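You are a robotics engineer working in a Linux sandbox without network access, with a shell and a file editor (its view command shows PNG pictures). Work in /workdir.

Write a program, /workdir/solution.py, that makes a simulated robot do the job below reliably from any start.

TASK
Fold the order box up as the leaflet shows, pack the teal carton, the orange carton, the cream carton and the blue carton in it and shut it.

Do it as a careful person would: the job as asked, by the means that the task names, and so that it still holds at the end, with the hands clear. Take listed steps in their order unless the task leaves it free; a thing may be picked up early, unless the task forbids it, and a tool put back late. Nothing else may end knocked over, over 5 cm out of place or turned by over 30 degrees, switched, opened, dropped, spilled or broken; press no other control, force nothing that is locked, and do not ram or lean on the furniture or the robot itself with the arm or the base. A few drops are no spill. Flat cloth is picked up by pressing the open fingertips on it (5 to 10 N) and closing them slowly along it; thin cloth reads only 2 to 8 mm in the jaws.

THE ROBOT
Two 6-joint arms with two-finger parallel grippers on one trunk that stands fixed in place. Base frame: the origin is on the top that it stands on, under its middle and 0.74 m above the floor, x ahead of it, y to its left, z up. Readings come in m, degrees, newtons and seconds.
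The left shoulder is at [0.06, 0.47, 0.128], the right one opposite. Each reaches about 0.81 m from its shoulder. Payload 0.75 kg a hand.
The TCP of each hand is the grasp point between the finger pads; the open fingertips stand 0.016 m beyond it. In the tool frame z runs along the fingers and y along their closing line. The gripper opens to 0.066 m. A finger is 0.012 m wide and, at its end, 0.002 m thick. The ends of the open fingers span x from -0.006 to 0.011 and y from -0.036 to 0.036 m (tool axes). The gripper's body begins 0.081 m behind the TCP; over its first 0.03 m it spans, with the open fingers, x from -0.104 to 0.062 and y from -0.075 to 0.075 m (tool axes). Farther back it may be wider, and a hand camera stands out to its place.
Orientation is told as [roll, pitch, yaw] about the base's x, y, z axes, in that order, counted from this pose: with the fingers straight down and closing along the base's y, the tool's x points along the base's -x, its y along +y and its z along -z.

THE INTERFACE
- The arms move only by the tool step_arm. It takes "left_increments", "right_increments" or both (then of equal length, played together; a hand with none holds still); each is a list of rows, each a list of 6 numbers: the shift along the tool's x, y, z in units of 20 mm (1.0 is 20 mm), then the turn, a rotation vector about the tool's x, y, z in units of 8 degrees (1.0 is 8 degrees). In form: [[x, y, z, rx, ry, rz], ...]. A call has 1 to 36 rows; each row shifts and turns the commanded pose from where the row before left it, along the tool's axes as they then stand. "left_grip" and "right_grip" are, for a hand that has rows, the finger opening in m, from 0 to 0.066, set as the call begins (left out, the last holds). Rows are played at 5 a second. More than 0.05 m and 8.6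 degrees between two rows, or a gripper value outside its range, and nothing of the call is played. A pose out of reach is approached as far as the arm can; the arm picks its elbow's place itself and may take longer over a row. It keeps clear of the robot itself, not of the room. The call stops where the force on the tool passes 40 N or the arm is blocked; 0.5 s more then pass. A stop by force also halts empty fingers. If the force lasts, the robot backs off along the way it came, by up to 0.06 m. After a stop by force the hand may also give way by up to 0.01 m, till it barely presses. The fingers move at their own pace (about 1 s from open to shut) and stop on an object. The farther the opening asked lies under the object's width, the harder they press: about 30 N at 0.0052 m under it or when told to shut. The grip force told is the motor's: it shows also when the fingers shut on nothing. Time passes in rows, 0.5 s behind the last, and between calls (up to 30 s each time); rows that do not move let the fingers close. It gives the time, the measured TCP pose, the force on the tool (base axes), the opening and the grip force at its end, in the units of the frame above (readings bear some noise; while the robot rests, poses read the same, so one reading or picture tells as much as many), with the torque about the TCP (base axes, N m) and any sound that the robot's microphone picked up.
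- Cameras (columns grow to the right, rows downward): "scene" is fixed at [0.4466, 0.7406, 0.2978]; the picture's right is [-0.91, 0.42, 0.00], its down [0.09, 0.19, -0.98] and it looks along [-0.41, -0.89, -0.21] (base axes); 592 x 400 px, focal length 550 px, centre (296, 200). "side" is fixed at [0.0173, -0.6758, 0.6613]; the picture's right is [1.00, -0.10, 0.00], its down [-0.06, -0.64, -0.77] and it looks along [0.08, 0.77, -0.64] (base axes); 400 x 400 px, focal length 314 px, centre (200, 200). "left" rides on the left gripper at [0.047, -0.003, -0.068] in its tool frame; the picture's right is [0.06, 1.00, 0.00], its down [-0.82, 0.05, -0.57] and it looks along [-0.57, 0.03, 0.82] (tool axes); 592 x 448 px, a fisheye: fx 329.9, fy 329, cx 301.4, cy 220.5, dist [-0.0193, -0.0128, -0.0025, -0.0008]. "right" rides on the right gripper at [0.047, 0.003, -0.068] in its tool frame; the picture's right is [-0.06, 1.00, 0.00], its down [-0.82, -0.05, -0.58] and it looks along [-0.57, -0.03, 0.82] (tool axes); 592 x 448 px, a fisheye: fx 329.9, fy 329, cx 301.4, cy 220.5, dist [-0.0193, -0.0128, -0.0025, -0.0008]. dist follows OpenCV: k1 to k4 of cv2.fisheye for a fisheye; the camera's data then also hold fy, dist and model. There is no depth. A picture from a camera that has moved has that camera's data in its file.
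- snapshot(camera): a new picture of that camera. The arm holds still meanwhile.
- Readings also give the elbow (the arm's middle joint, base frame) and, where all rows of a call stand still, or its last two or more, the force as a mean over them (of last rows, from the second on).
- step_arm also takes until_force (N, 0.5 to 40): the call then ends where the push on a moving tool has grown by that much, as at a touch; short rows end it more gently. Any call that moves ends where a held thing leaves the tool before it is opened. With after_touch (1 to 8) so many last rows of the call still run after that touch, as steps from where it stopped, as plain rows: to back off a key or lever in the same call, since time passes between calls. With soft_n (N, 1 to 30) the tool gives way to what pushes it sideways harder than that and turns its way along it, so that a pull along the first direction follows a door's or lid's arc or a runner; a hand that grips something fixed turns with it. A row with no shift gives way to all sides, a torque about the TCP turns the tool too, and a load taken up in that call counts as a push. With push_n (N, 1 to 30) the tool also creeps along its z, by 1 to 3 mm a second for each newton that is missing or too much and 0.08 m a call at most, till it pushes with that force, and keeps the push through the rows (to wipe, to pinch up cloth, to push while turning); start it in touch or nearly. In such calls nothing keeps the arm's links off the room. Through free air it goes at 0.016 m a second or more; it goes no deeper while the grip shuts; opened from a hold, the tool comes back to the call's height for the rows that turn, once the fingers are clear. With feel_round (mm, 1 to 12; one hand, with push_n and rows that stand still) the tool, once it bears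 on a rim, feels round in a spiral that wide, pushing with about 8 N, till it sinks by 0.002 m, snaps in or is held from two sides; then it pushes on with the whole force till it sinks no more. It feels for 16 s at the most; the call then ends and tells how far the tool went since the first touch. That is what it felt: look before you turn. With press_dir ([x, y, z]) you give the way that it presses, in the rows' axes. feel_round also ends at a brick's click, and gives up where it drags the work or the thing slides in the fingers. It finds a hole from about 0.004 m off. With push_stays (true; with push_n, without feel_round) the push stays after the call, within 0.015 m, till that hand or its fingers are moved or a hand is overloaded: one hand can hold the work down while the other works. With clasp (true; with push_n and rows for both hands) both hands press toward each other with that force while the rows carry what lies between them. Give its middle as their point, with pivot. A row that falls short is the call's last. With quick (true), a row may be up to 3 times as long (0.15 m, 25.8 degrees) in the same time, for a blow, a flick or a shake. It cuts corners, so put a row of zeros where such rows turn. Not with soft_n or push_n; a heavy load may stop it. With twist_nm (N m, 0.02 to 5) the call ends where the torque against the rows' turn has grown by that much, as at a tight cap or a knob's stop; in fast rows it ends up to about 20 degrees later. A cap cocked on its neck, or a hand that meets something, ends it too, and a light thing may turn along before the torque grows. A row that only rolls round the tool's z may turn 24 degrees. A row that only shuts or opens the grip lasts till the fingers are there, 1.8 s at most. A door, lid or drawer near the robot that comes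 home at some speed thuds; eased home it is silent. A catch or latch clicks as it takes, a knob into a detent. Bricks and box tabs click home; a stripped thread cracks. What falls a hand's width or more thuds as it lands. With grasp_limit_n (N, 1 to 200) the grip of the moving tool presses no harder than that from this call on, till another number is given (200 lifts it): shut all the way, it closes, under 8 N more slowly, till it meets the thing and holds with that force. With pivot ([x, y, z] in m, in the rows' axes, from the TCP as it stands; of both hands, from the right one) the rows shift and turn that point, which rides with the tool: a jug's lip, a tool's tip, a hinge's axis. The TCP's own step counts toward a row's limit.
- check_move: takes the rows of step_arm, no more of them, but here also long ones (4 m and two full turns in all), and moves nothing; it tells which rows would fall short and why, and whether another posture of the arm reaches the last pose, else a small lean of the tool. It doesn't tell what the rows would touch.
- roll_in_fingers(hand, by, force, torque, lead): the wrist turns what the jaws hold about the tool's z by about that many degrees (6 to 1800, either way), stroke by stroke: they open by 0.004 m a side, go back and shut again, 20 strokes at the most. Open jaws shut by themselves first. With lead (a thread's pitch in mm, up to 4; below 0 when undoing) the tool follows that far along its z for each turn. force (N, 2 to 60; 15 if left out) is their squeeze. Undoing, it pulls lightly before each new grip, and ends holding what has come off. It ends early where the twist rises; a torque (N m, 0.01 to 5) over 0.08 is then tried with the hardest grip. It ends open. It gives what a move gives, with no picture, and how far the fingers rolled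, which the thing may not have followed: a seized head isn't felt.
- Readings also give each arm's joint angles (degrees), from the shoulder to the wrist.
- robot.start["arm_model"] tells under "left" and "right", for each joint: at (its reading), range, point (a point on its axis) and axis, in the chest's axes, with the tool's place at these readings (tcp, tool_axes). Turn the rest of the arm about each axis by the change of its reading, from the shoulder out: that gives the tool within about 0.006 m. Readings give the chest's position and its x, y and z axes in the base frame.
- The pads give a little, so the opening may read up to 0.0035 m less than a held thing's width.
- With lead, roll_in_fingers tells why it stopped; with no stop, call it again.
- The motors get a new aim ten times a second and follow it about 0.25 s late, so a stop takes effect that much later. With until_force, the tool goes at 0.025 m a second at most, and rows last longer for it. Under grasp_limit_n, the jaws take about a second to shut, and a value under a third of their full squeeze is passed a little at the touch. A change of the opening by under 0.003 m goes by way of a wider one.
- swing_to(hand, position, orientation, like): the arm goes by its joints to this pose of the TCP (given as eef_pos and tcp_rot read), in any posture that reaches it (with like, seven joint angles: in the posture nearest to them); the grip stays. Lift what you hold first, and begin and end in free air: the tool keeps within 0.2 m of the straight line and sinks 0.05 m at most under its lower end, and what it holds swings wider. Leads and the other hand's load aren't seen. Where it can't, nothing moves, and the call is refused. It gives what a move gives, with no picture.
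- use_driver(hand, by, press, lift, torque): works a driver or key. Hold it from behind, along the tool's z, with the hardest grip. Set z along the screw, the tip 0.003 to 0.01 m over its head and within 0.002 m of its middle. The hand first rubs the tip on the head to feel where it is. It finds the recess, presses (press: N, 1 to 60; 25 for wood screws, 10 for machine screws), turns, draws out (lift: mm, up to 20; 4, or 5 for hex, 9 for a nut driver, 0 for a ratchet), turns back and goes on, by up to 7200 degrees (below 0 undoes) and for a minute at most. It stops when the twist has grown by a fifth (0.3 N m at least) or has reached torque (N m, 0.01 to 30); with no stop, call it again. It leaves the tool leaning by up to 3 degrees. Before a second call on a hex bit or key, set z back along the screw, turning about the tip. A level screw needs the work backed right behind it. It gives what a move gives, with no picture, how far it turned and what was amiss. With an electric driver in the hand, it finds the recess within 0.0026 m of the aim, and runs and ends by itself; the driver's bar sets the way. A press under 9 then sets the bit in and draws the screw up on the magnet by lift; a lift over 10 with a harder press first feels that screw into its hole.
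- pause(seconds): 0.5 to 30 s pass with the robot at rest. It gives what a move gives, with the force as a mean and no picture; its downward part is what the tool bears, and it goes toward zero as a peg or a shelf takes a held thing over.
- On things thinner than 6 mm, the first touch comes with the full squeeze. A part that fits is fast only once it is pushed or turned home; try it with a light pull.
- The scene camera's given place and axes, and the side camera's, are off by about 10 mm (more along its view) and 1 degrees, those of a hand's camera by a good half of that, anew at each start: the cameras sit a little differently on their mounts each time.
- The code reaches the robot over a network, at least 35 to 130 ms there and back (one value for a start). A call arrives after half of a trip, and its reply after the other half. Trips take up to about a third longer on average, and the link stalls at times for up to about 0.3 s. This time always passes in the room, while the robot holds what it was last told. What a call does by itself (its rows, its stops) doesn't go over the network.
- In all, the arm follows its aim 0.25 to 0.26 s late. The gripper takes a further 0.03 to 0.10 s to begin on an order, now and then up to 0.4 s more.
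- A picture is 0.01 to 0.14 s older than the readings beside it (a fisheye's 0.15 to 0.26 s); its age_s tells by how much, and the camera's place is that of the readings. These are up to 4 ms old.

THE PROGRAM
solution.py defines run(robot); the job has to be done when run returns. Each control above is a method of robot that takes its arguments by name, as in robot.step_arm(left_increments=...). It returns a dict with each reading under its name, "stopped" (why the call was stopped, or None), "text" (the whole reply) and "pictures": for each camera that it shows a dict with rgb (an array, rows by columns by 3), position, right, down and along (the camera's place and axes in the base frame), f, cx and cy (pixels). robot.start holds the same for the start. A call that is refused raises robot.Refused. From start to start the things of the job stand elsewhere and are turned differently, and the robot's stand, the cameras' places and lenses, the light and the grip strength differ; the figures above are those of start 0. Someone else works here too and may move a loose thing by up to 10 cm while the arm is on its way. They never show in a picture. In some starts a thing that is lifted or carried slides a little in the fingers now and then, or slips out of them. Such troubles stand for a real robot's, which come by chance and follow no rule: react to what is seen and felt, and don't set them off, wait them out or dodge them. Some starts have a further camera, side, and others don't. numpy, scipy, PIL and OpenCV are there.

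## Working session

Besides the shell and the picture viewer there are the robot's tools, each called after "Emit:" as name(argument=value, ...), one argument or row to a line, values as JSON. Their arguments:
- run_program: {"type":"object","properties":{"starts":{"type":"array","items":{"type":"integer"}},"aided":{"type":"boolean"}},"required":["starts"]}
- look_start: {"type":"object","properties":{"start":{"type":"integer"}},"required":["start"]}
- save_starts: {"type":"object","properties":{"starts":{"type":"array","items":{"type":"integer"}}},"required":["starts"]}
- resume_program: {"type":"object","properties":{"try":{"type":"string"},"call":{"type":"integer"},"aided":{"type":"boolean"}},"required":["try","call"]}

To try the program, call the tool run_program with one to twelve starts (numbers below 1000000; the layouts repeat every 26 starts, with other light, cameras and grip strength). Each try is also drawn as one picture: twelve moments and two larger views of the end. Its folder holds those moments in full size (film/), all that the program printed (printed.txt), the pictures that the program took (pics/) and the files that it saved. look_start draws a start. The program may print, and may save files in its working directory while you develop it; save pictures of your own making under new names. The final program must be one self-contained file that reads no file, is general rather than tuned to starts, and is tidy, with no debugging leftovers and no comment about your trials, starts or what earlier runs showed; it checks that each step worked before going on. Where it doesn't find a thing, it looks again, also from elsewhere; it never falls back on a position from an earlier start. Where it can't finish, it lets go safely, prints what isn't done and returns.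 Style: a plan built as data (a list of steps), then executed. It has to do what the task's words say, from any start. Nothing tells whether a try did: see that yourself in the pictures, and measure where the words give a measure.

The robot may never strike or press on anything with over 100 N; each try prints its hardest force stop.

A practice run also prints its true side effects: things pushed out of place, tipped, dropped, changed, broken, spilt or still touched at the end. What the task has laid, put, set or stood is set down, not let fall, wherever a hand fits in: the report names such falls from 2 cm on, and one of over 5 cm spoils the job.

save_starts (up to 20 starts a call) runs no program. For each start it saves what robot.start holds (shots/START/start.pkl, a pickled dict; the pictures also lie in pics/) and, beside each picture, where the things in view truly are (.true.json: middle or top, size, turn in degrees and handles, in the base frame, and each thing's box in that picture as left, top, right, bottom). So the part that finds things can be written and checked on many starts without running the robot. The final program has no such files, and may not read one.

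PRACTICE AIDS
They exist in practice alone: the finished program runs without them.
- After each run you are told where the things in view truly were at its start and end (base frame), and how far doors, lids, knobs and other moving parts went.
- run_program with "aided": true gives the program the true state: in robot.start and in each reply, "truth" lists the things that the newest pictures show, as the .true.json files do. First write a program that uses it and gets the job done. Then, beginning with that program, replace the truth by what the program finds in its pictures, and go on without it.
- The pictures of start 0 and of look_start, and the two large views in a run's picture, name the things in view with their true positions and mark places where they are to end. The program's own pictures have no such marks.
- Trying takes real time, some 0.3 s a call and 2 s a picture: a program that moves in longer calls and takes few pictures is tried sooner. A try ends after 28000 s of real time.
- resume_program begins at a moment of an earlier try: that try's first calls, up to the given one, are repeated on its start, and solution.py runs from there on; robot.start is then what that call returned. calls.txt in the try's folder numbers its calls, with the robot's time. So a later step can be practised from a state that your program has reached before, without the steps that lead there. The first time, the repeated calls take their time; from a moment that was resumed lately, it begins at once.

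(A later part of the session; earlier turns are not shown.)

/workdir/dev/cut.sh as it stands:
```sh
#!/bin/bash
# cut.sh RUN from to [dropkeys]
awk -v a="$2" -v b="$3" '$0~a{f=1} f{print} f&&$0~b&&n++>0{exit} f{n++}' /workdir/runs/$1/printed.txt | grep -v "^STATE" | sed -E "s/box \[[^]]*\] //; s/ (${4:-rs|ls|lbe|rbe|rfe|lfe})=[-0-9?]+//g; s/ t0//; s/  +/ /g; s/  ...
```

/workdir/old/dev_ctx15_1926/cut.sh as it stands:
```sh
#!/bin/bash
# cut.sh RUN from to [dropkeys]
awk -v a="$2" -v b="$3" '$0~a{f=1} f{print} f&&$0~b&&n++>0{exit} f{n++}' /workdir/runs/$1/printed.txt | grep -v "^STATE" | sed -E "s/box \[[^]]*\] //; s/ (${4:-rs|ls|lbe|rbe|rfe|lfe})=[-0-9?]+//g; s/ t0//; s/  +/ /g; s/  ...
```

```bash
cd /workdir; W=200 dev/cut.sh 060_start19 '## .*fold the flap' '## 4[6-9].*fold the left wing' | grep -vE "^[0-9]+ (first|pressed|top|land|held|lid down)| over " | head -50;  W=200 dev/cut.sh 060_start22 '## .*right front ear' '## .*left back ear' | head -40; grep -A8 "^total" runs/060_start22/printed.txt runs/060_start16/printed.txt | cut -c1-200 | grep -E "total|->"
```

```text
## 355 fold the flap up 11.0 lf=60 bw=10 fw=89? wt=89? iw=90
 use room 10 r c2 [-123 194 19] z[ 0.6 0.1 -0.8] x[ 0.2 -1. -0. ] q5 65 || l c3 [-12 190 3] z[-0.2 0.4 -0.9] x[-0.9 -0.5 -0. ] q5 88
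 see360 glance sh2.00 am25 e(0.7,-0.2,-0.2)
fold the left wing up: the right arm finds no free way
 look 0 [33.71 1.86 40.35] True False
 look 1 [124.32 1.92 137.56] True False
 see375 look sh1.92 am138 e(0.3,-0.0,0.8)
## 375 fold the left wing up 10.0 lf=60 bw=10 fw=89 wt=89 iw=90
 use room 10 r c2 [-123 194 19] z[ 0.6 0.1 -0.8] x[ 0.2 -1. -0. ] q5 65 || l c3 [-12 190 3] z[-0.2 0.4 -0.9] x[-0.9 -0.5 -0. ] q5 88
 see378 glance sh2.00 am27 e(0.8,-0.6,0.8)
fold the left wing up: the right arm finds no free way
 look 0 [60.01 1.97 62.76] True False
 look 1 [149. 1.94 159.72] True False
 see393 look sh1.94 am160 e(0.3,-0.4,0.7) left front ear:83/90
## 393 fold the left wing up 10.0 lf=60 bw=10 fw=89 wt=89 iw=90?
 shift [261. -44.] 10 -> [140. 60.] -70 8
 use room 20 l c1 [-96 -20 28] z[-0. -0.3 -1. ] x[-0. 1. -0.3] q5 45
 see396 glance sh2.06 am40 e(0.6,0.5,0.9) left front ear:83/90
 look 0 [28.5 1.89 32.76] True True
 see403 look sh1.89 am33 e(1.1,-1.3,0.5) left front ear:83/90
 use room 14 l c2 [-123 186 19] z[ 0.6 -0.1 -0.8] x[-0.2 -1. -0. ] q5 28 || r c6 [-12 190 3] z[-0.7 0. -0.7] x[ 0. 1. -0.] q5 52
 see408 glance sh2.03 am39 e(-0.3,-0.7,0.2) left front ear:83/90
 see413 glance sh2.05 am26 e(-0.9,-0.3,0.3)
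 look 0 [63.92 2.1 60.99] True True
 see430 look sh2.10 am61 e(-0.9,-0.1,-0.3)
## 430 fold the left wing up -69.0 llw=88 lf=60 bw=10 fw=89? rlw=1 wt=89? iw=90?
 use room 20 r c4 [121 195 16] z[-0.5 0.1 -0.8] x[ 0.2 1. -0. ] q5 45 || l c9 [ -8 190 3] z[ 0.4 -0.3 -0.9] x[ 0.7 -0.4 0.5] q5 38
 see436 glance sh1.86 am51 e(-0.4,-0.5,0.0)
 see443 glance sh2.13 am33 e(0.7,-0.3,0.4)
 look 0 [124.68 2.01 126.64] True True
 see461 look sh2.01 am127 e(0.7,0.2,0.9)
## 461 fold the right wing up -69.0 llw=88 lf=60 bw=10 fw=89? rlw=89 wt=89? iw=90?
 shift [136. 56.] -69 -> [220. 40.] -30 4
 use room 20 l c0 [-97 -20 28] z[ 0. 0. -1.] x[ 0. -1. 0.] q5 54
 see464 glance sh2.17 am49 e(-0.7,-0.1,0.8)
 look 0 [62.56 2.1 63.28] True True
 see471 look sh2.10 am63 e(-0.5,-0.2,-0.4)
 use room 18 l c0 [ 0 212 31] z[ 0. -0.6 -0.8] x[ 1. 0. -0.] q5 63 || r c7 [ 40 -21 3] z[ 0. 0.3 -0.9] x[-1. 0. -0.] q5 38
 see476 glance sh1.99 am47 e(-1.0,0.3,-0.4)
 see483 glance sh1.90 am54 e(-0.9,-0.7,-0.2)
484 raised l at[ 0 2 178] e[ 0.5 2.7 -0.6] F[-9 7 -2] w66.0 g0.3 | r at[ 40 -20 4] e[-0.1 0.3 -0. ] F[ 1 1 20] w0.0 g14.7 -29.0 llw=88? lf=60 l=22 bw=90 fw=89 rlw=89 wt=88 iw=91
 look 0 [ 99.71 2. 101.97] True True
 see490 look sh2.00 am102 e(-0.3,-0.2,0.7)
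## 490 raise the lid -30.0 llw=88? lf=60 l=9 bw=43 fw=89 rlw=89? wt=88 iw=91
 use room 19 r c3 [-37 -24 12] z[ 0. 0.2 -1. ] x[-0. -1. -0.2] q5 51
 carton teal [0.024, -0.15, 0.014] -102.0 0 e [ 1.7 1.96 -0.99] 1 in 108
 use room 18 r c0 [ -75 -266 42] z[ 0. 0. -1.] x[ 0.3 -1. 0. ] q5 56
 carton teal [0.024, -0.15, 0.014] -102.0 0 e [ 1.07 1.58 -1.6 ] 0 in 107
498 down r at[ -76 -265 12] e[-0.4 0.2 0.7] F[0 2 3] w62.0 g0.0 -30.0 llw=88 lf=60 l=9 bw=43 fw=89 rlw=89 wt=88 iw=91
499 grip r at[ -75 -266 10] e[ 0.3 -1. -1.6] F[0 0 4] w41.5 g15.5 -30.0 llw=88 lf=60 l=9 bw=43 fw=89 rlw=89 wt=88 iw=91
## 148 turn the right front ear in -69.0 rlw=1?
 use room 19 l c0 [ 96 104 34] z[-0. 0. -1.] x[0. 1. 0.] q5 73 || r c3 [-50 0 3] z[ 0. 0.5 -0.9] x[ 1. -0. -0.] q5 63
 see151 glance sh2.26 am34 e(-1.3,-0.9,-0.5)
 !! 154 ["right hand out of reach, approached as far as the arm can: row 2 (row 2: the arm would meet the robot's body; short by 0.004 m and 1.0 degrees)"]
turn the right back ear in: a move was cut short: out of reach
 look 0 [72.73 2.13 65.42] True False
 look 1 [158.28 2.09 147.32] True False
 see167 look sh2.09 am147 e(-0.6,-0.6,-0.1)
## 167 turn the right back ear in -69.0 rlw=1?
 use room 19 l c0 [ 96 104 34] z[-0. 0. -1.] x[0. 1. 0.] q5 74 || r c3 [-50 0 3] z[ 0. 0.5 -0.9] x[ 1. -0. -0.] q5 63
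 see170 glance sh2.22 am35 e(-1.9,-0.7,-0.1)
 !! 173 ["right hand out of reach, approached as far as the arm can: row 2 (row 2: the arm would meet the robot's body; short by 0.009 m and 1.0 degrees)"]
turn the right back ear in: a move was cut short: out of reach
 look 0 [69.39 2.09 65.05] True False
 look 1 [157.86 2.09 146.57] True False
 see186 look sh2.09 am147 e(-0.3,-0.4,0.3)
## 186 turn the right back ear in -69.0 rlw=1?
 shift [157. 48.] -69 -> [300. 140.] -170 12
 use room 20 l c0 [-97 -20 28] z[ 0. 0. -1.] x[ 0. -1. 0.] q5 54
 see189 glance sh2.12 am57 e(-1.2,0.1,0.2)
 look 0 [49.12 1.98 51.4 ] True True
 see196 look sh1.98 am51 e(-1.2,-0.3,0.1)
 use room 17 l c4 [ 96 104 34] z[-0. 0.3 -1. ] x[-0. -1. -0.3] q5 47 || r c10 [ 0 170 3] z[ 0.3 -0.6 -0.7] x[ 0.9 0.5 -0. ] q5 64
 see199 glance sh2.13 am44 e(-1.0,-1.5,0.2)
 see205 glance sh2.09 am30 e(0.6,-0.2,0.1)
207 ear l at[85 36 36] e[-0.3 1.4 1.8] F[ 1 -10 1] w2.2 g33.3 | r at[ -1 169 4] e[ 0. -0.4 -0.3] F[ 1 -1 18] w0.0 g25.1 -171.0 rlw=1
 look 0 [ 97.56 1.98 101.29] True True
 see214 look sh1.98 am101 e(-0.2,-0.3,0.5)
## 214 turn the right back ear in -171.0 rlw=1
 use room 15 l c0 [-96 104 34] z[ 0. 0. -1.] x[0. 1. 0.] q5 71 || r c5 [ 0 170 3] z[-0.3 0. -1. ] x[-1. -0. 0.3] q5 55
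 see218 glance sh2.09 am21 e(-0.2,-1.0,0.4)
 see223 glance sh2.18 am48 e(0.2,-0.5,0.3)
225 ear l at[-83 39 34] e[ 2. 4.4 -0.8] F[ 4 -1 -2] w3.1 g32.8 | r at[ -1 169 5] e[-1.8 -0.8 -0.4] F[-4 -5 17] w0.0 g24.6 -171.0 rlw=1 fw=1 bw=-2 l=2
 look 0 [65.27 2.01 68.05] True True
 see232 look sh2.01 am68 e(0.2,-1.1,0.2)
## 232 turn the left back ear in -171.0 rlw=1 fw=1? bw=-1 l=1
runs/060_start22/printed.txt:total 524 
runs/060_start22/printed.txt-   ->(16,6,-70)n5 toll1/400 flsu:17 frsu:13 trfei:20 trbei:18 
runs/060_start22/printed.txt-   ->(30,14,-170)n13 toll0/1 tlbei:15 tlfei:20 bfwu:18 riwiis:16 cbw:20 ffu:20 
runs/060_start22/printed.txt-   ->(34,-8,60)n17 toll1/0 flwu:20 frwu:18 rl:17 ptc:20 poc:20 pcc:20 pbc:20 sl:20
runs/060_start22/printed.txt-   shift [188.  24.] -119 -> [160.  60.] -70 5
runs/060_start16/printed.txt:total 555 
runs/060_start16/printed.txt-   ->(22,-12,100)n2 toll0/400 flsu:20 frsu:15 trfei:20 trbei:20 
runs/060_start16/printed.txt-   ->(22,-6,120)n3 toll0/0 tlbei:17 tlfei:20 
runs/060_start16/printed.txt-   ->(20,-18,40)n8 toll1/0 bfwu:20 
runs/060_start16/printed.txt-   ->(22,-12,80)n4 toll0/1 riwiis:17 
runs/060_start16/printed.txt-   ->(6,-18,-60)n14 toll1/0 cbw:20 ffu:20 flwu:20 frwu:18 
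runs/060_start16/printed.txt-   ->(20,-8,-160)n10 toll3/0 rl:18 ptc:20 poc:20 pcc:20 pbc:20 sl:20
runs/060_start16/printed.txt-   shift [ 171. -138.] 108 -> [ 220. -120.] 100 2
```

```bash
cd /workdir; cat dev/fake.py; cat dev/build.py; cat dev/head.txt; wc -l dev/p*.py
```

```text
import sys; sys.path.insert(0,'/workdir/dev')
import devlib; from devlib import *
devlib.report=lambda *a,**k:None
class FakeRobot:
    class Refused(Exception): pass
    def __init__(s,n): s.start=pickle.load(open(f'/workdir/shots/{n}/start.pkl','rb'));s.n=0;s.t=0;s.truth={}
    def ang(s): return ''
class FakeRig(Rig):
    def take(s,r): pass
    def pause(s,seconds): s.robot.t+=seconds+.5
    def sync(s,a): pass
    def settle(s,a,q): a.q=q.copy()
    def play(s,plans,grip,options):
        n=len(next(iter(plans.values())));s.robot.t+=n*.2+.6;s.robot.n+=1;j=s.job
        for a in grip: a.width=.039 if options.get('grasp_limit_n')==18 else .009 if j.step.startswith('roll') and j.holder and .012<a.width<.014 else max(grip[a],0)
        worst={}
        for i in range(n):
            for a,p in plans.items():
                aim=a.chain(p[i][3])[0];d,t=a.command.gap(aim)
                if d>.05 or t>8.6: print('  ?? row too long',d,t)
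                if np.abs(p[i][1]-a.q_goal).max()>.35: print('  ?? joint jump',np.degrees(p[i][1]-a.q_goal))
                a.goal,a.q_goal,a.way,a.q_command=p[i];a.q=a.q_goal;a.command=aim;a.squeeze=2 if j.step.startswith('roll') and a.width>.02 else 8
            if i%2 and i<n-1: continue
            P=[j.points_of(a) for a in j.arms]
            g={'hands':gap_between(*P),'room':min(j.room.gaps(p).min() for p in P)}
            g={'hands':g['hands'],**{f'{a.name}{j.room.gaps(p).argmin()}@{np.round(p[j.room.gaps(p).argmin()],2)}':j.room.gaps(p).min() for a,p in zip(j.arms,P)}}
            for k,v in g.items(): worst[k]=min(worst.get(k,1),v)
        bad={k:round(v*1e3) for k,v in worst.items() if v<.007}
        if bad: print('  ?? gaps',s.robot.n,bad)
    def swing(s,a,tip,q):
        q=a.joints_for(tip,q,a.way);s.robot.t+=1.2+np.abs(q-a.q).max()*.6;s.robot.n+=1
        a.goal,a.q_goal,a.q=tip,q,q;a.command=a.chain(q)[0]
class Dry(Dev):
    def __init__(s,n,layout=None):
        s.n=n;r=FakeRobot(n);s.rig=FakeRig(r);s.rig.job=s;s.arms=list(s.rig.arms.values());s.angles=dict.fromkeys(PANELS,0.);s.holder=None;s.cartons={};s.kept={}
        from layouts import truth
        b=truth(n)['order box'];s.box=on_table(*b['centre'][:2],b['yaw']);way=np.sign(s.box.R[0,1]);s.room=room_for('A' if b['yaw']>0 else 'B',truth(n).get('picking tray'),way*(((s.box@box_points({}))[:,0]*way).max()+.02))
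        s.packer='left' if b['yaw']>0 else 'right'
        for a in s.arms: t=parking_place(a);s.rig.swing(a,t,a.joints_along(t)[0])
    def look(s,arms,loose=(),wanted=None): s.rig.pause(.5)
    def glance(s,arm,loose=()): s.rig.pause(.5)
    def save(s): pass
    def find_carton(s,name,arm=None):
        from layouts import truth
        t=truth(s.n)[name+' carton'];return s.cartons.setdefault(name,Pose([*t['centre'][:2],.004],rot_z(t['yaw'])))
    def prise_up(s,name,work,hold,**k):
        s.hold_down(hold,20);s.go_over(work);devlib.print=lambda *a:None;s.prise(work,**k);del devlib.print;s.angles[name]=10
    def say(s,tag): print('##',s.rig.robot.n,tag,f't={s.rig.robot.t:.0f} cpu={time.process_time():.0f}')

if __name__=='__main__':
    j=Dry(int(sys.argv[1]));plan=make_plan("left" if j.box.yaw>0 else "right");charts=cached_charts(j,'dry'+sys.argv[1],plan);print(sys.argv[1],'charts',time.process_time())
    itinerary(j,plan,charts)
    if len(sys.argv)>2: j.go(plan,charts);j.clear_hands()
    import resource;print('rss',resource.getrusage(0).ru_maxrss>>10)
import glob,re,ast,sys
text=''.join(open(f).read().rstrip('\n')+'\n' for f in sorted(glob.glob('/workdir/dev/p[0-9]*_*.py')))
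out=[]
for l in text.split('\n'):
    s=l.strip()
    if s.startswith(('report(',"print('   ","print(f'   ",'self.say(','o += ','o = f','print(o)','DEBUG','if DEBUG')) or s.endswith('#dev'): continue
    out.append(re.sub(r'; o \+= .*','',l))
text='\n'.join(out)
text=re.sub(r'\n+# -----','\n\n\n# -----',text)
text=re.sub(r'except Trouble as trouble:\n((?:(?!.*trouble).*\n){3})',r'except Trouble:\n\1',text)
head=open('/workdir/dev/head.txt').read()
text=head+text
ast.parse(text)
open(sys.argv[1] if len(sys.argv)>1 else '/workdir/final.py','w').write(text);print(len(text.split('\n')),'lines')
"""Folds the order box up, packs the four cartons in it and shuts it.

The hand cameras find the box and the cartons by their edges. The plan (make_plan) is a list of steps; for each, the box is moved
to where both hands have room, the step is done, and the cameras check its result before the next one begins.
"""
   118 dev/p1_base.py
   276 dev/p2_arm.py
   111 dev/p3_box.py
   226 dev/p4_vision.py
   194 dev/p4b_edges.py
   256 dev/p5_room.py
   303 dev/p6_ways.py
   118 dev/p7_hands.py
   186 dev/p8_eyes.py
   503 dev/p9_job.py
    50 dev/p9_plan.py
    10 dev/plot.py
    17 dev/probe_fit.py
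    21 dev/probe_fit2.py
  2389 total
```

```bash
cd /workdir; cat dev/p9_job.py
```

```text
# ---------------------------------------------------------------- the job

class Job(Eyes):
    """The steps of the job."""

    def go_over(self, reach):
        """Brings a hand to where its reach begins and makes sure that the box is still there."""
        self.travel(reach.arm, self.box @ reach.poses[0], reach.q[0], np.vstack(reach.points))
        expected = self.box
        self.glance(reach.arm)
        if np.any(np.greater(expected.gap(self.box), (0.014, 6))):
            raise Moved("the box is not where it was")

    def hold_down(self, reach, newtons):
        """Presses the shut fingers on the box; returns their pose."""
        self.go_over(reach)
        if reach.arm.width > 0.03:
            self.move({reach.arm: reach.poses[:1] * 2}, grip={reach.arm: 0.0})
        height = self.land(reach.arm, reach.poses[1:2], grip={reach.arm: 0.0})
        if height > 0.007:
            raise Trouble("the holding hand has come down on something else")
        pose = reach.poses[1].shifted(UP * height).pressing(newtons)
        self.move({reach.arm: [pose]})
        self.holder = reach.arm
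        return pose

    def clamp(self, reach):
        """Grips a side."""
        arm, pose = reach.arm, reach.poses[1]
        self.go_over(reach)
        self.move({arm: [reach.poses[0]] * 2 + [pose.shifted(UP * 0.002)]}, grip={arm: 0.03}, pace=0.012)
        self.move({arm: [pose.shifted(UP * 0.002)] * 5}, grip={arm: 0.0})
        self.holder = arm

    def bring(self, chart):
        """Moves the box till the hands can get at it for a task; returns their reaches."""
        for count in range(14):
            cell, room = cell_of(self.box), chart.task.room_at(self.arms, self.box, self.room)
            route = [] if cramp_cost(room) + chart.later[cell] <= chart.moving[cell] + chart.effort * MOVE_COST else chart.route(self.box)
            if route and np.all(np.less(self.box.gap(route[-1]), np.multiply((0.003, 1.2), count + 1))):  # as near as it gets
                if room <= TIGHT:
                    chart.avoid(route[-1], 0)
                    continue
                route = []
            place = route[-1] if route else self.box
            try:
                reaches = self.choose(chart.task, place)
            except Trouble:
                print('   no room at', place.p * 1e3, place.yaw)
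                chart.avoid(place, 0)
                continue
            if not route:
                return reaches
            self.shift(route)
        raise Trouble("there is no place with room for the hands")

    def shift(self, route):
        """Takes the box along stations, as far as one hold on it reaches."""
        print('   shift',np.round(self.box.p[:2]*1e3),round(self.box.yaw),'->',np.round(route[-1].p[:2]*1e3),round(route[-1].yaw),len(route))
        way = [self.box] + route
        for _ in range(2):
            way[1:-1] = [a.toward(c, 0.5).toward(b, 0.34) for a, b, c in zip(way, way[1:], way[2:])]
        motions = [self.box.inv() @ place for place in way[1:]]
        while True:
            try:
                work, *helps = self.choose(moving_task(self.angles, motions[::-2][::-1]))
                break
            except Trouble:
                if len(motions) == 1:
                    raise
                motions = motions[:len(motions) * 2 // 3]
        if helps:
            self.slide([work, *helps], motions)
        else:
            self.clamp(work)
            self.move({work.arm: [motion @ work.poses[1].shifted(UP * 0.002) for motion in motions]}, pace=0.018, swing=7)
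        self.place_box(self.box @ motions[-1])
        self.let_go()
        self.look(self.arms if helps else [work.arm])

    def slide(self, reaches, motions):
        """Both hands press on the flat blank and take it along; the one that has farther to go presses harder."""
        ways = [motions[-1] @ reach.poses[1].p - reach.poses[1].p for reach in reaches]
        lengths = np.linalg.norm(ways, axis=1)
        paths = {}
        for reach, way, length in zip(reaches, ways, lengths):
            pose = self.hold_down(reach, 5 + 7 * length / lengths.max())
            pull = 9 * way / max(length, 0.01) * length / lengths.max()
            paths[reach.arm] = [(motion @ pose).pushing(pose.push + pull) for motion in motions]
        self.move(paths, pace=0.012, swing=4)
        self.lift(reaches[0].arm)

    def rear_tip(self, work):
        """Where the rear fingertip is, in the crease frame."""
        return (self.box @ work.frame).inv() @ (work.arm.tip @ [0, -np.sign(work.spin) * work.arm.width / 2, 0])

    def prise(self, work, lifting=6.0, squeeze=11.5):
        """Presses a finger pad against a flat panel's edge and lifts it by friction, till the crease gives.

        The jaws, closing with a limited force, keep the pad pressed on however the arms give way."""
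        arm, length, rise = work.arm, work.length, min(0.58 * work.length, 0.036)

        def at(x, z, push=(0, 0)):
            return prising(work.frame, work.spin, x - length, z, push).shifted(UP * table)

        table = 0.0
        self.land(arm, [at(-0.005, 0.001)], grip={arm: PRISE_WIDTH})
        table, push = self.rear_tip(work)[2], 1.2 * squeeze
        self.move({arm: [at(-0.005 * (1 - k), 0, (push * k, -3 - 0.3 * push * k)) for k in (0.33, 0.67, 1)]})
        o = f'prise z0={table*1e3:.1f} g{arm.squeeze}'
        for _ in range(3):
            if arm.squeeze > 0.45 * squeeze or push > 21:
                break
            push += min(7, 2.6 * (0.55 * squeeze - arm.squeeze))
            self.move({arm: [at(0, 0, (push, -3 - 0.25 * push))]}); o += f' g{arm.squeeze}'
        o += f' N{push:.0f} at{(self.rear_tip(work)+[length,0,0])*1e3} z{((self.box @ work.frame).inv() @ arm.tip).R[:,2]}'
        arc = [at(length - np.sqrt(length ** 2 - z ** 2), z, (push, lifting * min(1, z / 0.008) - push * z / length))
               for z in np.linspace(0, rise, 9)[1:]]
        self.move({arm: [self.box.inv() @ arm.goal] * 4 + arc}, pace=0.008, wait=2, grip={arm: 0.0}, grasp_limit_n=squeeze)
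        o += f' -> g{arm.squeeze} w{arm.width*1e3:.0f} at{self.rear_tip(work)*1e3} {self.rig.robot.ang()}'
        self.move({arm: [at(0, rise), at(-0.003, 0.06), work.poses[0]]}, pace=0.015, grip={arm: min(arm.width + 0.005, OPEN)}, grasp_limit_n=200)
        print(o)

    def prise_up(self, name, work, hold, **style):
        self.hold_down(hold, 23)
        self.go_over(work)
        for _ in range(4):
            if edge_height(name, self.angles) < 0.0045:
                self.prise(work, **style)
                self.glance(work.arm, [name] if "side" in name else ["front", "top", "inner"])
        if edge_height(name, self.angles) < 0.0045:
            raise Trouble(f"the {name} does not come up")

    @staticmethod
    def scooping(work, x, z, push=(0, 0)):
        return work.frame @ rear_finger(x, z, work.lean, work.spin, SCOOP_WIDTH, push, work.skew)

    def scoop(self, work, onward, clear=0.005):
        """Gets the rear finger under a prised panel and goes on through places of the crease frame."""
        length, clear = work.length, clear + abs(work.skew) / 12000
        table = self.land(work.arm, [self.scooping(work, -length - 0.012, 0.035), self.scooping(work, -length - clear, 0.0015)],
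                          grip={work.arm: SCOOP_WIDTH}, swing=7.7)
        report(self.rig, f'land {table*1e3:.1f}', self.box, [work.arm])
        under = [(x - length, z + max(table, -0.0015)) for x, z in ((-0.004, 0.003), (-0.001, 0.004), (0.002, 0.005), (0.005, 0.006))]
        self.move({work.arm: [self.scooping(work, *place) for place in under + onward]}, pace=0.012)
        report(self.rig, 'top', self.box)

    def carry_over(self, work, top, seconds, inset, first):
        """Folds a panel far past upright and holds it there, so that it springs back to about upright."""
        arm, length = work.arm, work.length

        def place(angle, newtons=4.5):
            radius = length - np.interp(angle, [20, 55, 120, 145], [inset, 0.011, 0.011, 0.008])
            return *on_arc(angle, radius, np.interp(angle, [10, 50], [0.005, 0.002])), arc_force(angle, 0, newtons)

        first([place(angle) for angle in np.linspace(0.85 / length, top - 12, 16)])
        for angle, newtons in ((top - 6, 5), (top, 6), (top, 10), (top, 15), (top, 20)):
            x, _, z = self.rear_tip(work)
            print('   over', newtons, np.degrees(np.arctan2(z - CARD / 2, -x)) + 6, np.hypot(x, z), arm.force, self.rig.robot.ang())
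            if np.degrees(np.arctan2(z - CARD / 2, -x)) + 6 > top - 3:
                break
            if np.linalg.norm(arm.force) > 27:
                self.rig.pause(2)
            self.move({arm: [self.scooping(work, *place(angle, newtons))]}, wait=2)
        self.rig.pause(seconds)
        report(self.rig, 'held', self.box)
        back = [place(angle, 0) for angle in np.linspace(top, 60, 7)]
        self.move({arm: [self.scooping(work, *place) for place in back + [(-length, 0.045), (-length, 0.08)]]})

    def fold_side(self, work, hold, name, top, seconds):
        self.prise_up(name, work, hold)
        self.carry_over(work, top, seconds, 0.006, lambda places: self.scoop(work, places))

    def fold_flap(self, work, hold, name, top, seconds):
        """Lets the lid hover till a finger is under the flap's edge, then presses it down on the table."""
        self.go_over(hold)
        pose = hold.poses[1]
        pose = pose.shifted(UP * self.land(hold.arm, [pose], grip={hold.arm: 0.0}))
        report(self.rig, 'lid down', self.box, [hold.arm])
        self.move({hold.arm: [pose.shifted(UP * 0.012)]})
        self.holder, self.angles["floor"] = hold.arm, self.angles["back"]
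        self.go_over(work)
        self.scoop(work, [(0.011 - work.length, 0.006)], clear=0.01)

        def led(x, z, push, lift, more):
            """The arm is soft: where it lags, it is led higher and pushes harder."""
            return self.scooping(work, x, z + lift, np.add(push, (more, 0)))

        def first(places):
            self.move({hold.arm: [pose.shifted(UP * 0.006).pressing(4), pose.pressing(12), pose.pressing(22)],
                       work.arm: [self.scooping(work, *places[0])]}, wait=1)
            report(self.rig, 'pressed', self.box)
            lift, more, done = 0.0, 0.0, 1
            for _ in range(10):
                self.move({work.arm: [led(*place, lift, more) for place in places[done:done + 2]]}, pace=0.012)
                behind, below = np.subtract(places[done + 1][:2], self.rear_tip(work)[::2])
                report(self.rig, f'first {lift*1e3:.0f},{more:.0f},{behind*1e3:.0f}', self.box)
                lift, more = np.clip(lift + 0.8 * (below - 0.001), 0, 0.009), np.clip(more + 900 * (behind - 0.002), 0, 10)
                done += 2 * (behind < 0.005)
                if done > 11:
                    break
            fading = np.linspace(0.7, 0, len(places) - done)
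            self.move({work.arm: [led(*place, lift * k, more * k) for place, k in zip(places[done:], fading)]}, pace=0.012)

        self.carry_over(work, top, seconds, 0.011, first)

    def fold_ear(self, work, hold, name, top):
        arm, side = work.arm, PANELS[name][0]
        self.hold_down(hold, 14)
        self.go_over(work)

        def at(angle, upright=88.0):
            return astride(**work.grip, angles={name: angle, side: upright})

        start = max(self.angles[name], 0)
        first = Pose(at(self.angles[name], self.angles[side]).p, at(start, self.angles[side]).R)
        self.move({arm: [first.shifted(UP * 0.03), first.shifted(UP * 0.03), first]}, grip={arm: 0.04}, pace=0.01)
        self.move({arm: [first] * 2 + [at(angle) for angle in np.linspace(start, top, 23)]}, grip={arm: 0.001}, pace=0.008, swing=7.7)
        report(self.rig, 'ear', self.box)
        self.rig.pause(2)
        self.move({arm: [at(angle) for angle in np.linspace(top, 86, 12)[1:]]}, swing=7.7)
        self.move({arm: [at(86), at(86), at(86).shifted(UP * 0.045)]}, grip={arm: 0.025}, pace=0.015)

    def bend_front(self, work, hold):
        """Bends the inner wall over, pressed on the table so that the narrow top panel stays flat, and lifts the front wall by it."""
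        arm = work.arm

        def fork(front, bend, push=(0, 0)):
            return inner_wall_fork(work.spin, front, bend).pushing((0, *push))

        self.prise_up("inner", work, hold, lifting=4.0)
        self.scoop(work, [(-0.089, 0.014, (0, 2)), (-0.081, 0.026, (1, 2)), (-0.076, 0.029, (2, 2)), (-0.061, 0.013, (3, 0))])
        self.move({arm: [fork(5, 45)]}, grip={arm: 0.001}, pace=0.007, wait=2)
        report(self.rig, 'fork', self.box)
        self.move({arm: [fork(0, bend, (0, -15)) for bend in np.linspace(52, 90, 6)]}, swing=7.7)
        report(self.rig, 'half', self.box)
        self.move({arm: [fork(0, bend, (0, -15)) for bend in np.linspace(90, work.bend, 7)[1:]]}, swing=7.7)
        report(self.rig, 'bent', self.box)
        self.rig.pause(4)
        self.move({arm: [fork(front, 112 - front, arc_force(front, 0, 5)) for front in (3, 12, 25, 45, 60)]}, pace=0.008, wait=2)
        report(self.rig, 'lifted', self.box)
        last = fork(28, 62)
        self.move({arm: [fork(44, 58), last]}, swing=7.7)
        self.move({arm: [last, last, last.shifted(-0.06 * last.R[:, 2])]}, grip={arm: 0.04}, pace=0.015)

    def roll_front(self, work, hold, press):
        """Pushes the front wall up, rolls the inner wall over and holds it there while the other hand presses it home."""
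        arm, clicks = work.arm, self.rig.clicks
        self.hold_down(hold, 20)
        self.go_over(work)
        found = max(self.angles["front"], 18)
        stages = [(found, 0.064, 0.006), (found, 0.04, 0.005)] + [
            (angle, 0.039 + angle / 18000, 0.002, 5) for angle in np.linspace(found, 90, 9)[1:]]
        path = [lifting_front(work.u, work.spin, *stage) for stage in stages]
        self.move({arm: [path[0].shifted(UP * 0.04)] * 2 + path[:2]}, grip={arm: OPEN}, pace=0.012)
        report(self.rig, 'under', self.box, [arm])
        self.move({arm: path[2:]}, pace=0.012)
        report(self.rig, 'up', self.box, [arm])
        sink, opening = 0.0, OPEN
        for height, lean, width in ROLL:
            pose = rolling(work.u, work.spin, height, lean, width)
            self.move({arm: [pose.shifted(-UP * sink)]}, grip={arm: width} if width < opening else {}, pace=0.007)
            report(self.rig, f'roll {height, lean, width}', self.box, [arm])
            if lean > 20 and arm.tip.p[2] > pose.p[2] + 0.007:  # the fingertip is stuck in the crease
                self.move({arm: [pose.shifted(by) for by in ([0, -0.005, 0.003], [0, -0.004, -0.002], [0, 0, -0.002])]}, pace=0.007)
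                report(self.rig, f'unstuck', self.box, [arm])
            if arm.squeeze > np.interp(lean, [10, 25, 50], [40, 9, 3.5]) or arm.width > width + 0.01:
                raise Trouble("the fingers have caught the inner wall's edge")
            deeper = 0.7 * (arm.tip.p[2] - pose.p[2] - 0.003) if arm.force[2] < 22 else -0.004
            sink, opening = np.clip(sink + deeper, 0, 0.016), width
        home = pose.shifted([0, -0.0682 - pose.p[1], 0]).pressing(0)
        self.move({arm: [home.shifted(-UP * sink).pressing(6)] * 4}, grip={arm: 0.0})
        report(self.rig, 'home', self.box)
        for newtons in (-12, 8, -16, 8, -20, 4, -24, 0, -27, 0, -27):
            if arm.width > 0.0105:
                self.move({arm: [home.pressing(newtons)] * 2 + [home]})
                report(self.rig, f'wiggle {newtons}', self.box)
        if not 0.006 < arm.width < 0.012:
            raise Trouble("the inner wall does not come up to the ears")
        self.move({arm: [home]}, grip={arm: 0.0}, grasp_limit_n=16)
        self.angles.update({"front": 90, "top": 60, "inner": 120, "left side": 90, "right side": 90})
        self.let_go()
        self.holder = arm
        self.press_home(press, home, clicks)

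    def press_home(self, press, home, clicks):
        """Presses on the rolled wall till its tabs click, while the holding hand eases its pinch to let the inner wall slide."""
        arm = self.holder
        self.travel(press.arm, self.box @ press.poses[0], press.q[0])
        self.glance(press.arm, ["top", "inner"])
        landed = press.poses[1].shifted(UP * (self.land(press.arm, press.poses[1:]) - 0.002))
        low = home.shifted(UP * -0.002).pressing(6)
        report(self.rig, 'landed', self.box)
        for aside in (0, -0.0025, 0.002, -0.0045):
            top = landed.shifted([0, aside, 0])
            if aside:
                self.move({press.arm: [top.shifted(UP * 0.005)], arm: [home, home.pressing(-12), home]}, grip={arm: 0.0}, grasp_limit_n=16)
            self.move({press.arm: [top.pressing(27)], arm: [low]}, wait=1)
            report(self.rig, 'press', self.box)
            for limit in (10, 6):
                self.move({arm: [low] * 3}, grip={arm: 0.0}, grasp_limit_n=limit)
                report(self.rig, f'limit {limit}', self.box)
            if self.rig.clicks == clicks:
                self.rig.pause(3)
            if self.rig.clicks == clicks and arm.squeeze > 10:  # stalled jaws ease only when told to open
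                self.move({arm: [low] * 3}, grip={arm: arm.width + 0.0003})
                report(self.rig, 'limit x', self.box)
            if self.rig.clicks > clicks:
                break
        self.move({arm: [home] * 8, press.arm: [top.shifted(UP * -0.001).pressing(28)]}, grip={arm: 0.055}, grasp_limit_n=200)
        report(self.rig, 'open', self.box)
        self.rig.pause(4)
        self.move({press.arm: [top, top.shifted(UP * 0.06)], arm: [home, home.shifted(UP * 0.07)]})
        self.holder = None

    def crease_back(self, work, hold, top):
        """Tips the box against the held back wall; once it stands again, the back wall and the lid slope up."""
        arm, rest = work.arm, 0.6 * (top - 14)
        self.hold_down(hold, 20)
        self.go_over(work)
        self.clamp(work)
        self.holder, grip = hold.arm, work.poses[1].shifted(UP * 0.002)
        push = np.array([0, 2.0, 2.0])
        for angles in (np.linspace(0, 18, 5)[1:], np.linspace(18, top, 4)[1:], [top], [top]):
            self.move({arm: [(tipping(angle) @ grip).pushing(push) for angle in angles]}, pace=0.012)
            report(self.rig, f'tip {push[1]:.0f}', self.box)
            behind = (arm.goal.p - arm.tip.p) @ self.box.R[:, 1]
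            if angles[-1] == top and behind < 0.003:
                break
            push = np.clip(push + [0, 700 * (behind - 0.001), 0], 0, 12)
        self.rig.pause(2)
        last = tipping(rest) @ grip
        self.move({arm: [tipping((top + rest) / 2) @ grip, last]}, pace=0.012)
        report(self.rig, 'back', self.box)
        self.move({arm: [last] * 3 + [last.shifted(-0.05 * last.R[:, 2])]}, grip={arm: 0.03}, pace=0.015, grasp_limit_n=200)

    def raise_lid(self, work, hold):
        arm = work.arm
        self.hold_down(hold, 16)
        self.go_over(work)
        arc = [lid_push(*stage, *work.style) for a, b in zip(RAISING, RAISING[1:]) for stage in np.linspace(a, b, 4, endpoint=False)]
        self.move({arm: work.poses[:1] * 3 + arc + work.poses[-1:]}, grip={arm: OPEN}, pace=0.018)
        report(self.rig, 'raised', self.box)
        self.rig.pause(3)
        last = lid_push(62, 0, *work.style)
        self.move({arm: arc[:5:-1] + [last, last.shifted(-0.06 * last.R[:, 2])]}, pace=0.025)

    def pack(self, _, name, **__):
        expected = self.find_carton(name)
        work, = self.choose(carton_task(self.angles, name, {other: self.box.inv() @ pose for other, pose in self.cartons.items()}))
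        arm, above = work.arm, self.box @ work.poses[0]
        self.travel(arm, above, work.q[0], np.vstack(work.points))
        self.open_wide(arm)
        carton = self.find_carton(name, arm)
        if np.any(np.greater(expected.gap(carton), (0.012, 10))):
            raise Moved(f"the {name} carton is not where it was")
        if arm.goal.gap(above)[0] > 0.01:
            self.travel(arm, above, work.q[0], np.vstack(work.points))
        self.taking = carton @ work.held
        self.rig.move({arm: [self.taking.shifted(UP * 0.04), self.taking]}, grip={arm: work.opening}, pace=0.015)
        report(self.rig, 'down', self.box, [arm])
        del self.cartons[name]
        if arm.tip.p[2] > self.taking.p[2] + 0.006:
            raise Moved(f"the fingers have come down on something at the {name} carton")
        self.rig.move({arm: [self.taking] * 5}, grip={arm: 0.0}, grasp_limit_n=18)
        report(self.rig, 'grip', self.box, [arm])
        if abs(arm.width + 0.001 - CARTONS[name][1]) > 0.005:
            raise Moved(f"the fingers have missed the {name} carton")
        corners = np.array(list(itertools.product(np.linspace(-0.5, 0.5, 4), (-0.5, 0, 0.5), (0, 1)))) * CARTONS[name]
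        arm.load = (self.taking.inv() @ carton) @ corners
        setting = work.poses[3] @ Pose(-(arm.tip.inv() @ self.taking.p) * [1, 0, 1])
        self.lift(arm, 0.06)
        self.travel(arm, self.box @ work.poses[2], work.q[2], np.vstack(work.points))
        self.glance(arm)
        inward = [0, -0.3 * PLACES[name].p[1], 0]
        self.move({arm: [setting.shifted(UP * z + inward) for z in (0.065, 0.028)] + [setting.shifted(UP * 0.026)]}, pace=0.015, wait=1)
        self.put_down(arm, (self.box @ setting).shifted((arm.goal.p - arm.tip.p) * [0.7, 0.7, 0]))
        self.cartons[name] = self.box @ PLACES[name]
        self.find_carton(name, arm)

    def put_down(self, arm, pose):
        self.rig.move({arm: [pose.shifted(UP * z) for z in (0.016, 0.008, 0.003, -0.001)]}, pace=0.015)
        report(self.rig, 'set', self.box, [arm])
        arm.load = arm.load[:0]
        self.rig.move({arm: [pose] * 3 + [pose.shifted(UP * z) for z in (0.02, 0.07)]},
                      grip={arm: min(arm.width + 0.008, OPEN)}, grasp_limit_n=200, pace=0.015)

    def shut(self, work, stop):
        """Pushes the lid over, tucks its flap in with the flank of the other hand, and presses it down till it is level."""
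        arm, off = work.arm, dict.fromkeys(self.arms, 0.0)

        def lid(angle, newtons=4):
            return closing(90, angle, *work.style).pressing(newtons).shifted(UP * off[arm])

        def tuck(v, z, overhang, newtons=0):
            return tucking(v, z, overhang, *stop.style, newtons).shifted(UP * off[stop.arm])

        def lower(angle, stride, most):
            """Presses the lid down to an angle, unless the hand's lag shows that something is in the way."""
            height, pose = closing(90, angle, *work.style).p[2], self.box.inv() @ arm.goal
            while arm.tip.p[2] > height and arm.tip.p[2] - arm.goal.p[2] < most:
                pose = pose.shifted(-np.clip(arm.tip.p[2] - height, 0.0015, stride) * UP)
                self.move({arm: [pose]}, wait=1)
                report(self.rig, f'push {(arm.tip.p[2] - height)*1e3:.1f}', self.box)
            return arm.tip.p[2] < height + 0.001

        self.go_over(stop)
        self.move({stop.arm: [stop.poses[1].shifted([0, -0.012, 0.012]), stop.poses[1]]}, grip={stop.arm: 0.0}, pace=0.012)
        self.holder = stop.arm
        self.travel(arm, self.box @ work.poses[0], work.q[0], np.vstack(work.points))
        bent = max(self.angles["lid"] - 9, 0)
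        rising = [closing(back, bent, *work.style) for back in np.linspace(self.angles["back"] - 14, 90, 7)]
        self.move({arm: [work.poses[1], *rising]}, grip={arm: 0.0}, pace=0.015)
        report(self.rig, 'push', self.box)
        self.move({arm: [lid(angle, angle / 14) for angle in np.linspace(bent, 56, 6)[1:]]}, pace=0.012)
        report(self.rig, 'push', self.box)
        self.move({stop.arm: [tuck(*TUCKING[0]).shifted(UP * 0.008), tuck(*TUCKING[0])]})
        off = {each: each.goal.p[2] - each.tip.p[2] for each in off}
        report(self.rig, 'ready', self.box)
        self.move({arm: [lid(64)], stop.arm: [tuck(*TUCKING[0])]}, pace=0.008)
        report(self.rig, 'ready', self.box)
        self.move({stop.arm: [tuck(*TUCKING[1], 1), tuck(*TUCKING[2], 3)]}, pace=0.008)
        report(self.rig, 'tuck', self.box)
        v, z, overhang = TUCKING[-1]
        for deeper in (0, 0.0025, 0.005):
            self.move({arm: [lid(64)], stop.arm: [tuck(v + deeper, z, overhang, 4)]}, pace=0.008, wait=1)
            report(self.rig, 'tuck', self.box)
            self.move({arm: [lid(69, 6), lid(75, 7)]}, pace=0.005, wait=1)
            report(self.rig, 'tuck', self.box)
            if lower(78, 0.004, 0.009):
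                break
        else:
            raise Trouble("the flap does not go in")
        self.move({arm: [lid(80, 5)], stop.arm: [tuck(v - 0.04, z + 0.004, overhang)]}, pace=0.008)
        report(self.rig, 'out', self.box)
        self.move({arm: [lid(86, 5)]}, pace=0.005, wait=1)
        report(self.rig, 'push', self.box)
        lower(90, 0.003, 0.005)
        self.rig.pause(3)
        self.move({arm: [lid(90, 0).shifted(UP * 0.015), lid(90, 0).shifted([0, 0.06, 0.09])], stop.arm: [stop.poses[0]]})
        self.holder = None

    def recover(self, step):
        """Takes the hands off the box, puts a carton back where it was taken, and looks how things stand."""
        self.holder, self.angles["floor"] = None, 0.0
        stuck = sorted(self.arms, key=lambda arm: arm.goal.push[2], reverse=True)
        for _ in range(2):
            stuck = [arm for arm in stuck if not self.withdraw(arm)]
        if stuck:
            raise Trouble(f"the {stuck[0].name} hand does not come free")
        for arm in self.arms:
            if len(arm.load):
                above = self.taking.shifted(UP * 0.06)
                self.travel(arm, above, arm.joints_along(above)[0])
                self.put_down(arm, self.taking)
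        self.look(self.arms, step.result, step.least)

    def is_done(self, step):
        name = step.settings.get("name")
        if name in CARTONS:
            return self.is_packed(name)
        if step.action == "roll_front" and not self.rig.clicks:
            return False
        return all(sum(self.angles[name] for name in names.split(" + ")) >= least for names, least in step.least.items())

    def do(self, step, chart):
        """Does a step and checks it. After a failure it is tried again, then also with the box at another place."""
        failures = 0
        for _ in range(8):
            try:
                getattr(self, step.action)(*self.bring(chart), **step.settings)
                self.angles.update(step.result, floor=0.0)
                if self.holder:
                    self.let_go()
                if step.result:
                    self.look(self.arms, step.result, step.least)
                failures += 1
            except Trouble as trouble:
                print(f"{step.words}: {trouble}")
                self.recover(step)
                failures += not isinstance(trouble, Moved)
            self.say(step.words)
            if self.is_done(step):
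                return
            if failures >= 2 and self.angles["lid"] < 25:
                chart.avoid(self.box, 1)
            if failures >= 5:
                break
        raise Trouble("it does not work")

    def clear_hands(self):
        """Sets down what a hand still holds and takes both away from the box."""
        self.holder = None
        for arm in self.arms:
            with contextlib.suppress(Trouble):
                if len(arm.load):
                    self.put_down(arm, arm.tip.shifted(UP * (0.01 - arm.tip.p[2])))
                self.withdraw(arm)
        for arm in self.arms * 2 if self.room else ():
            with contextlib.suppress(Trouble):
                self.park(arm)
```

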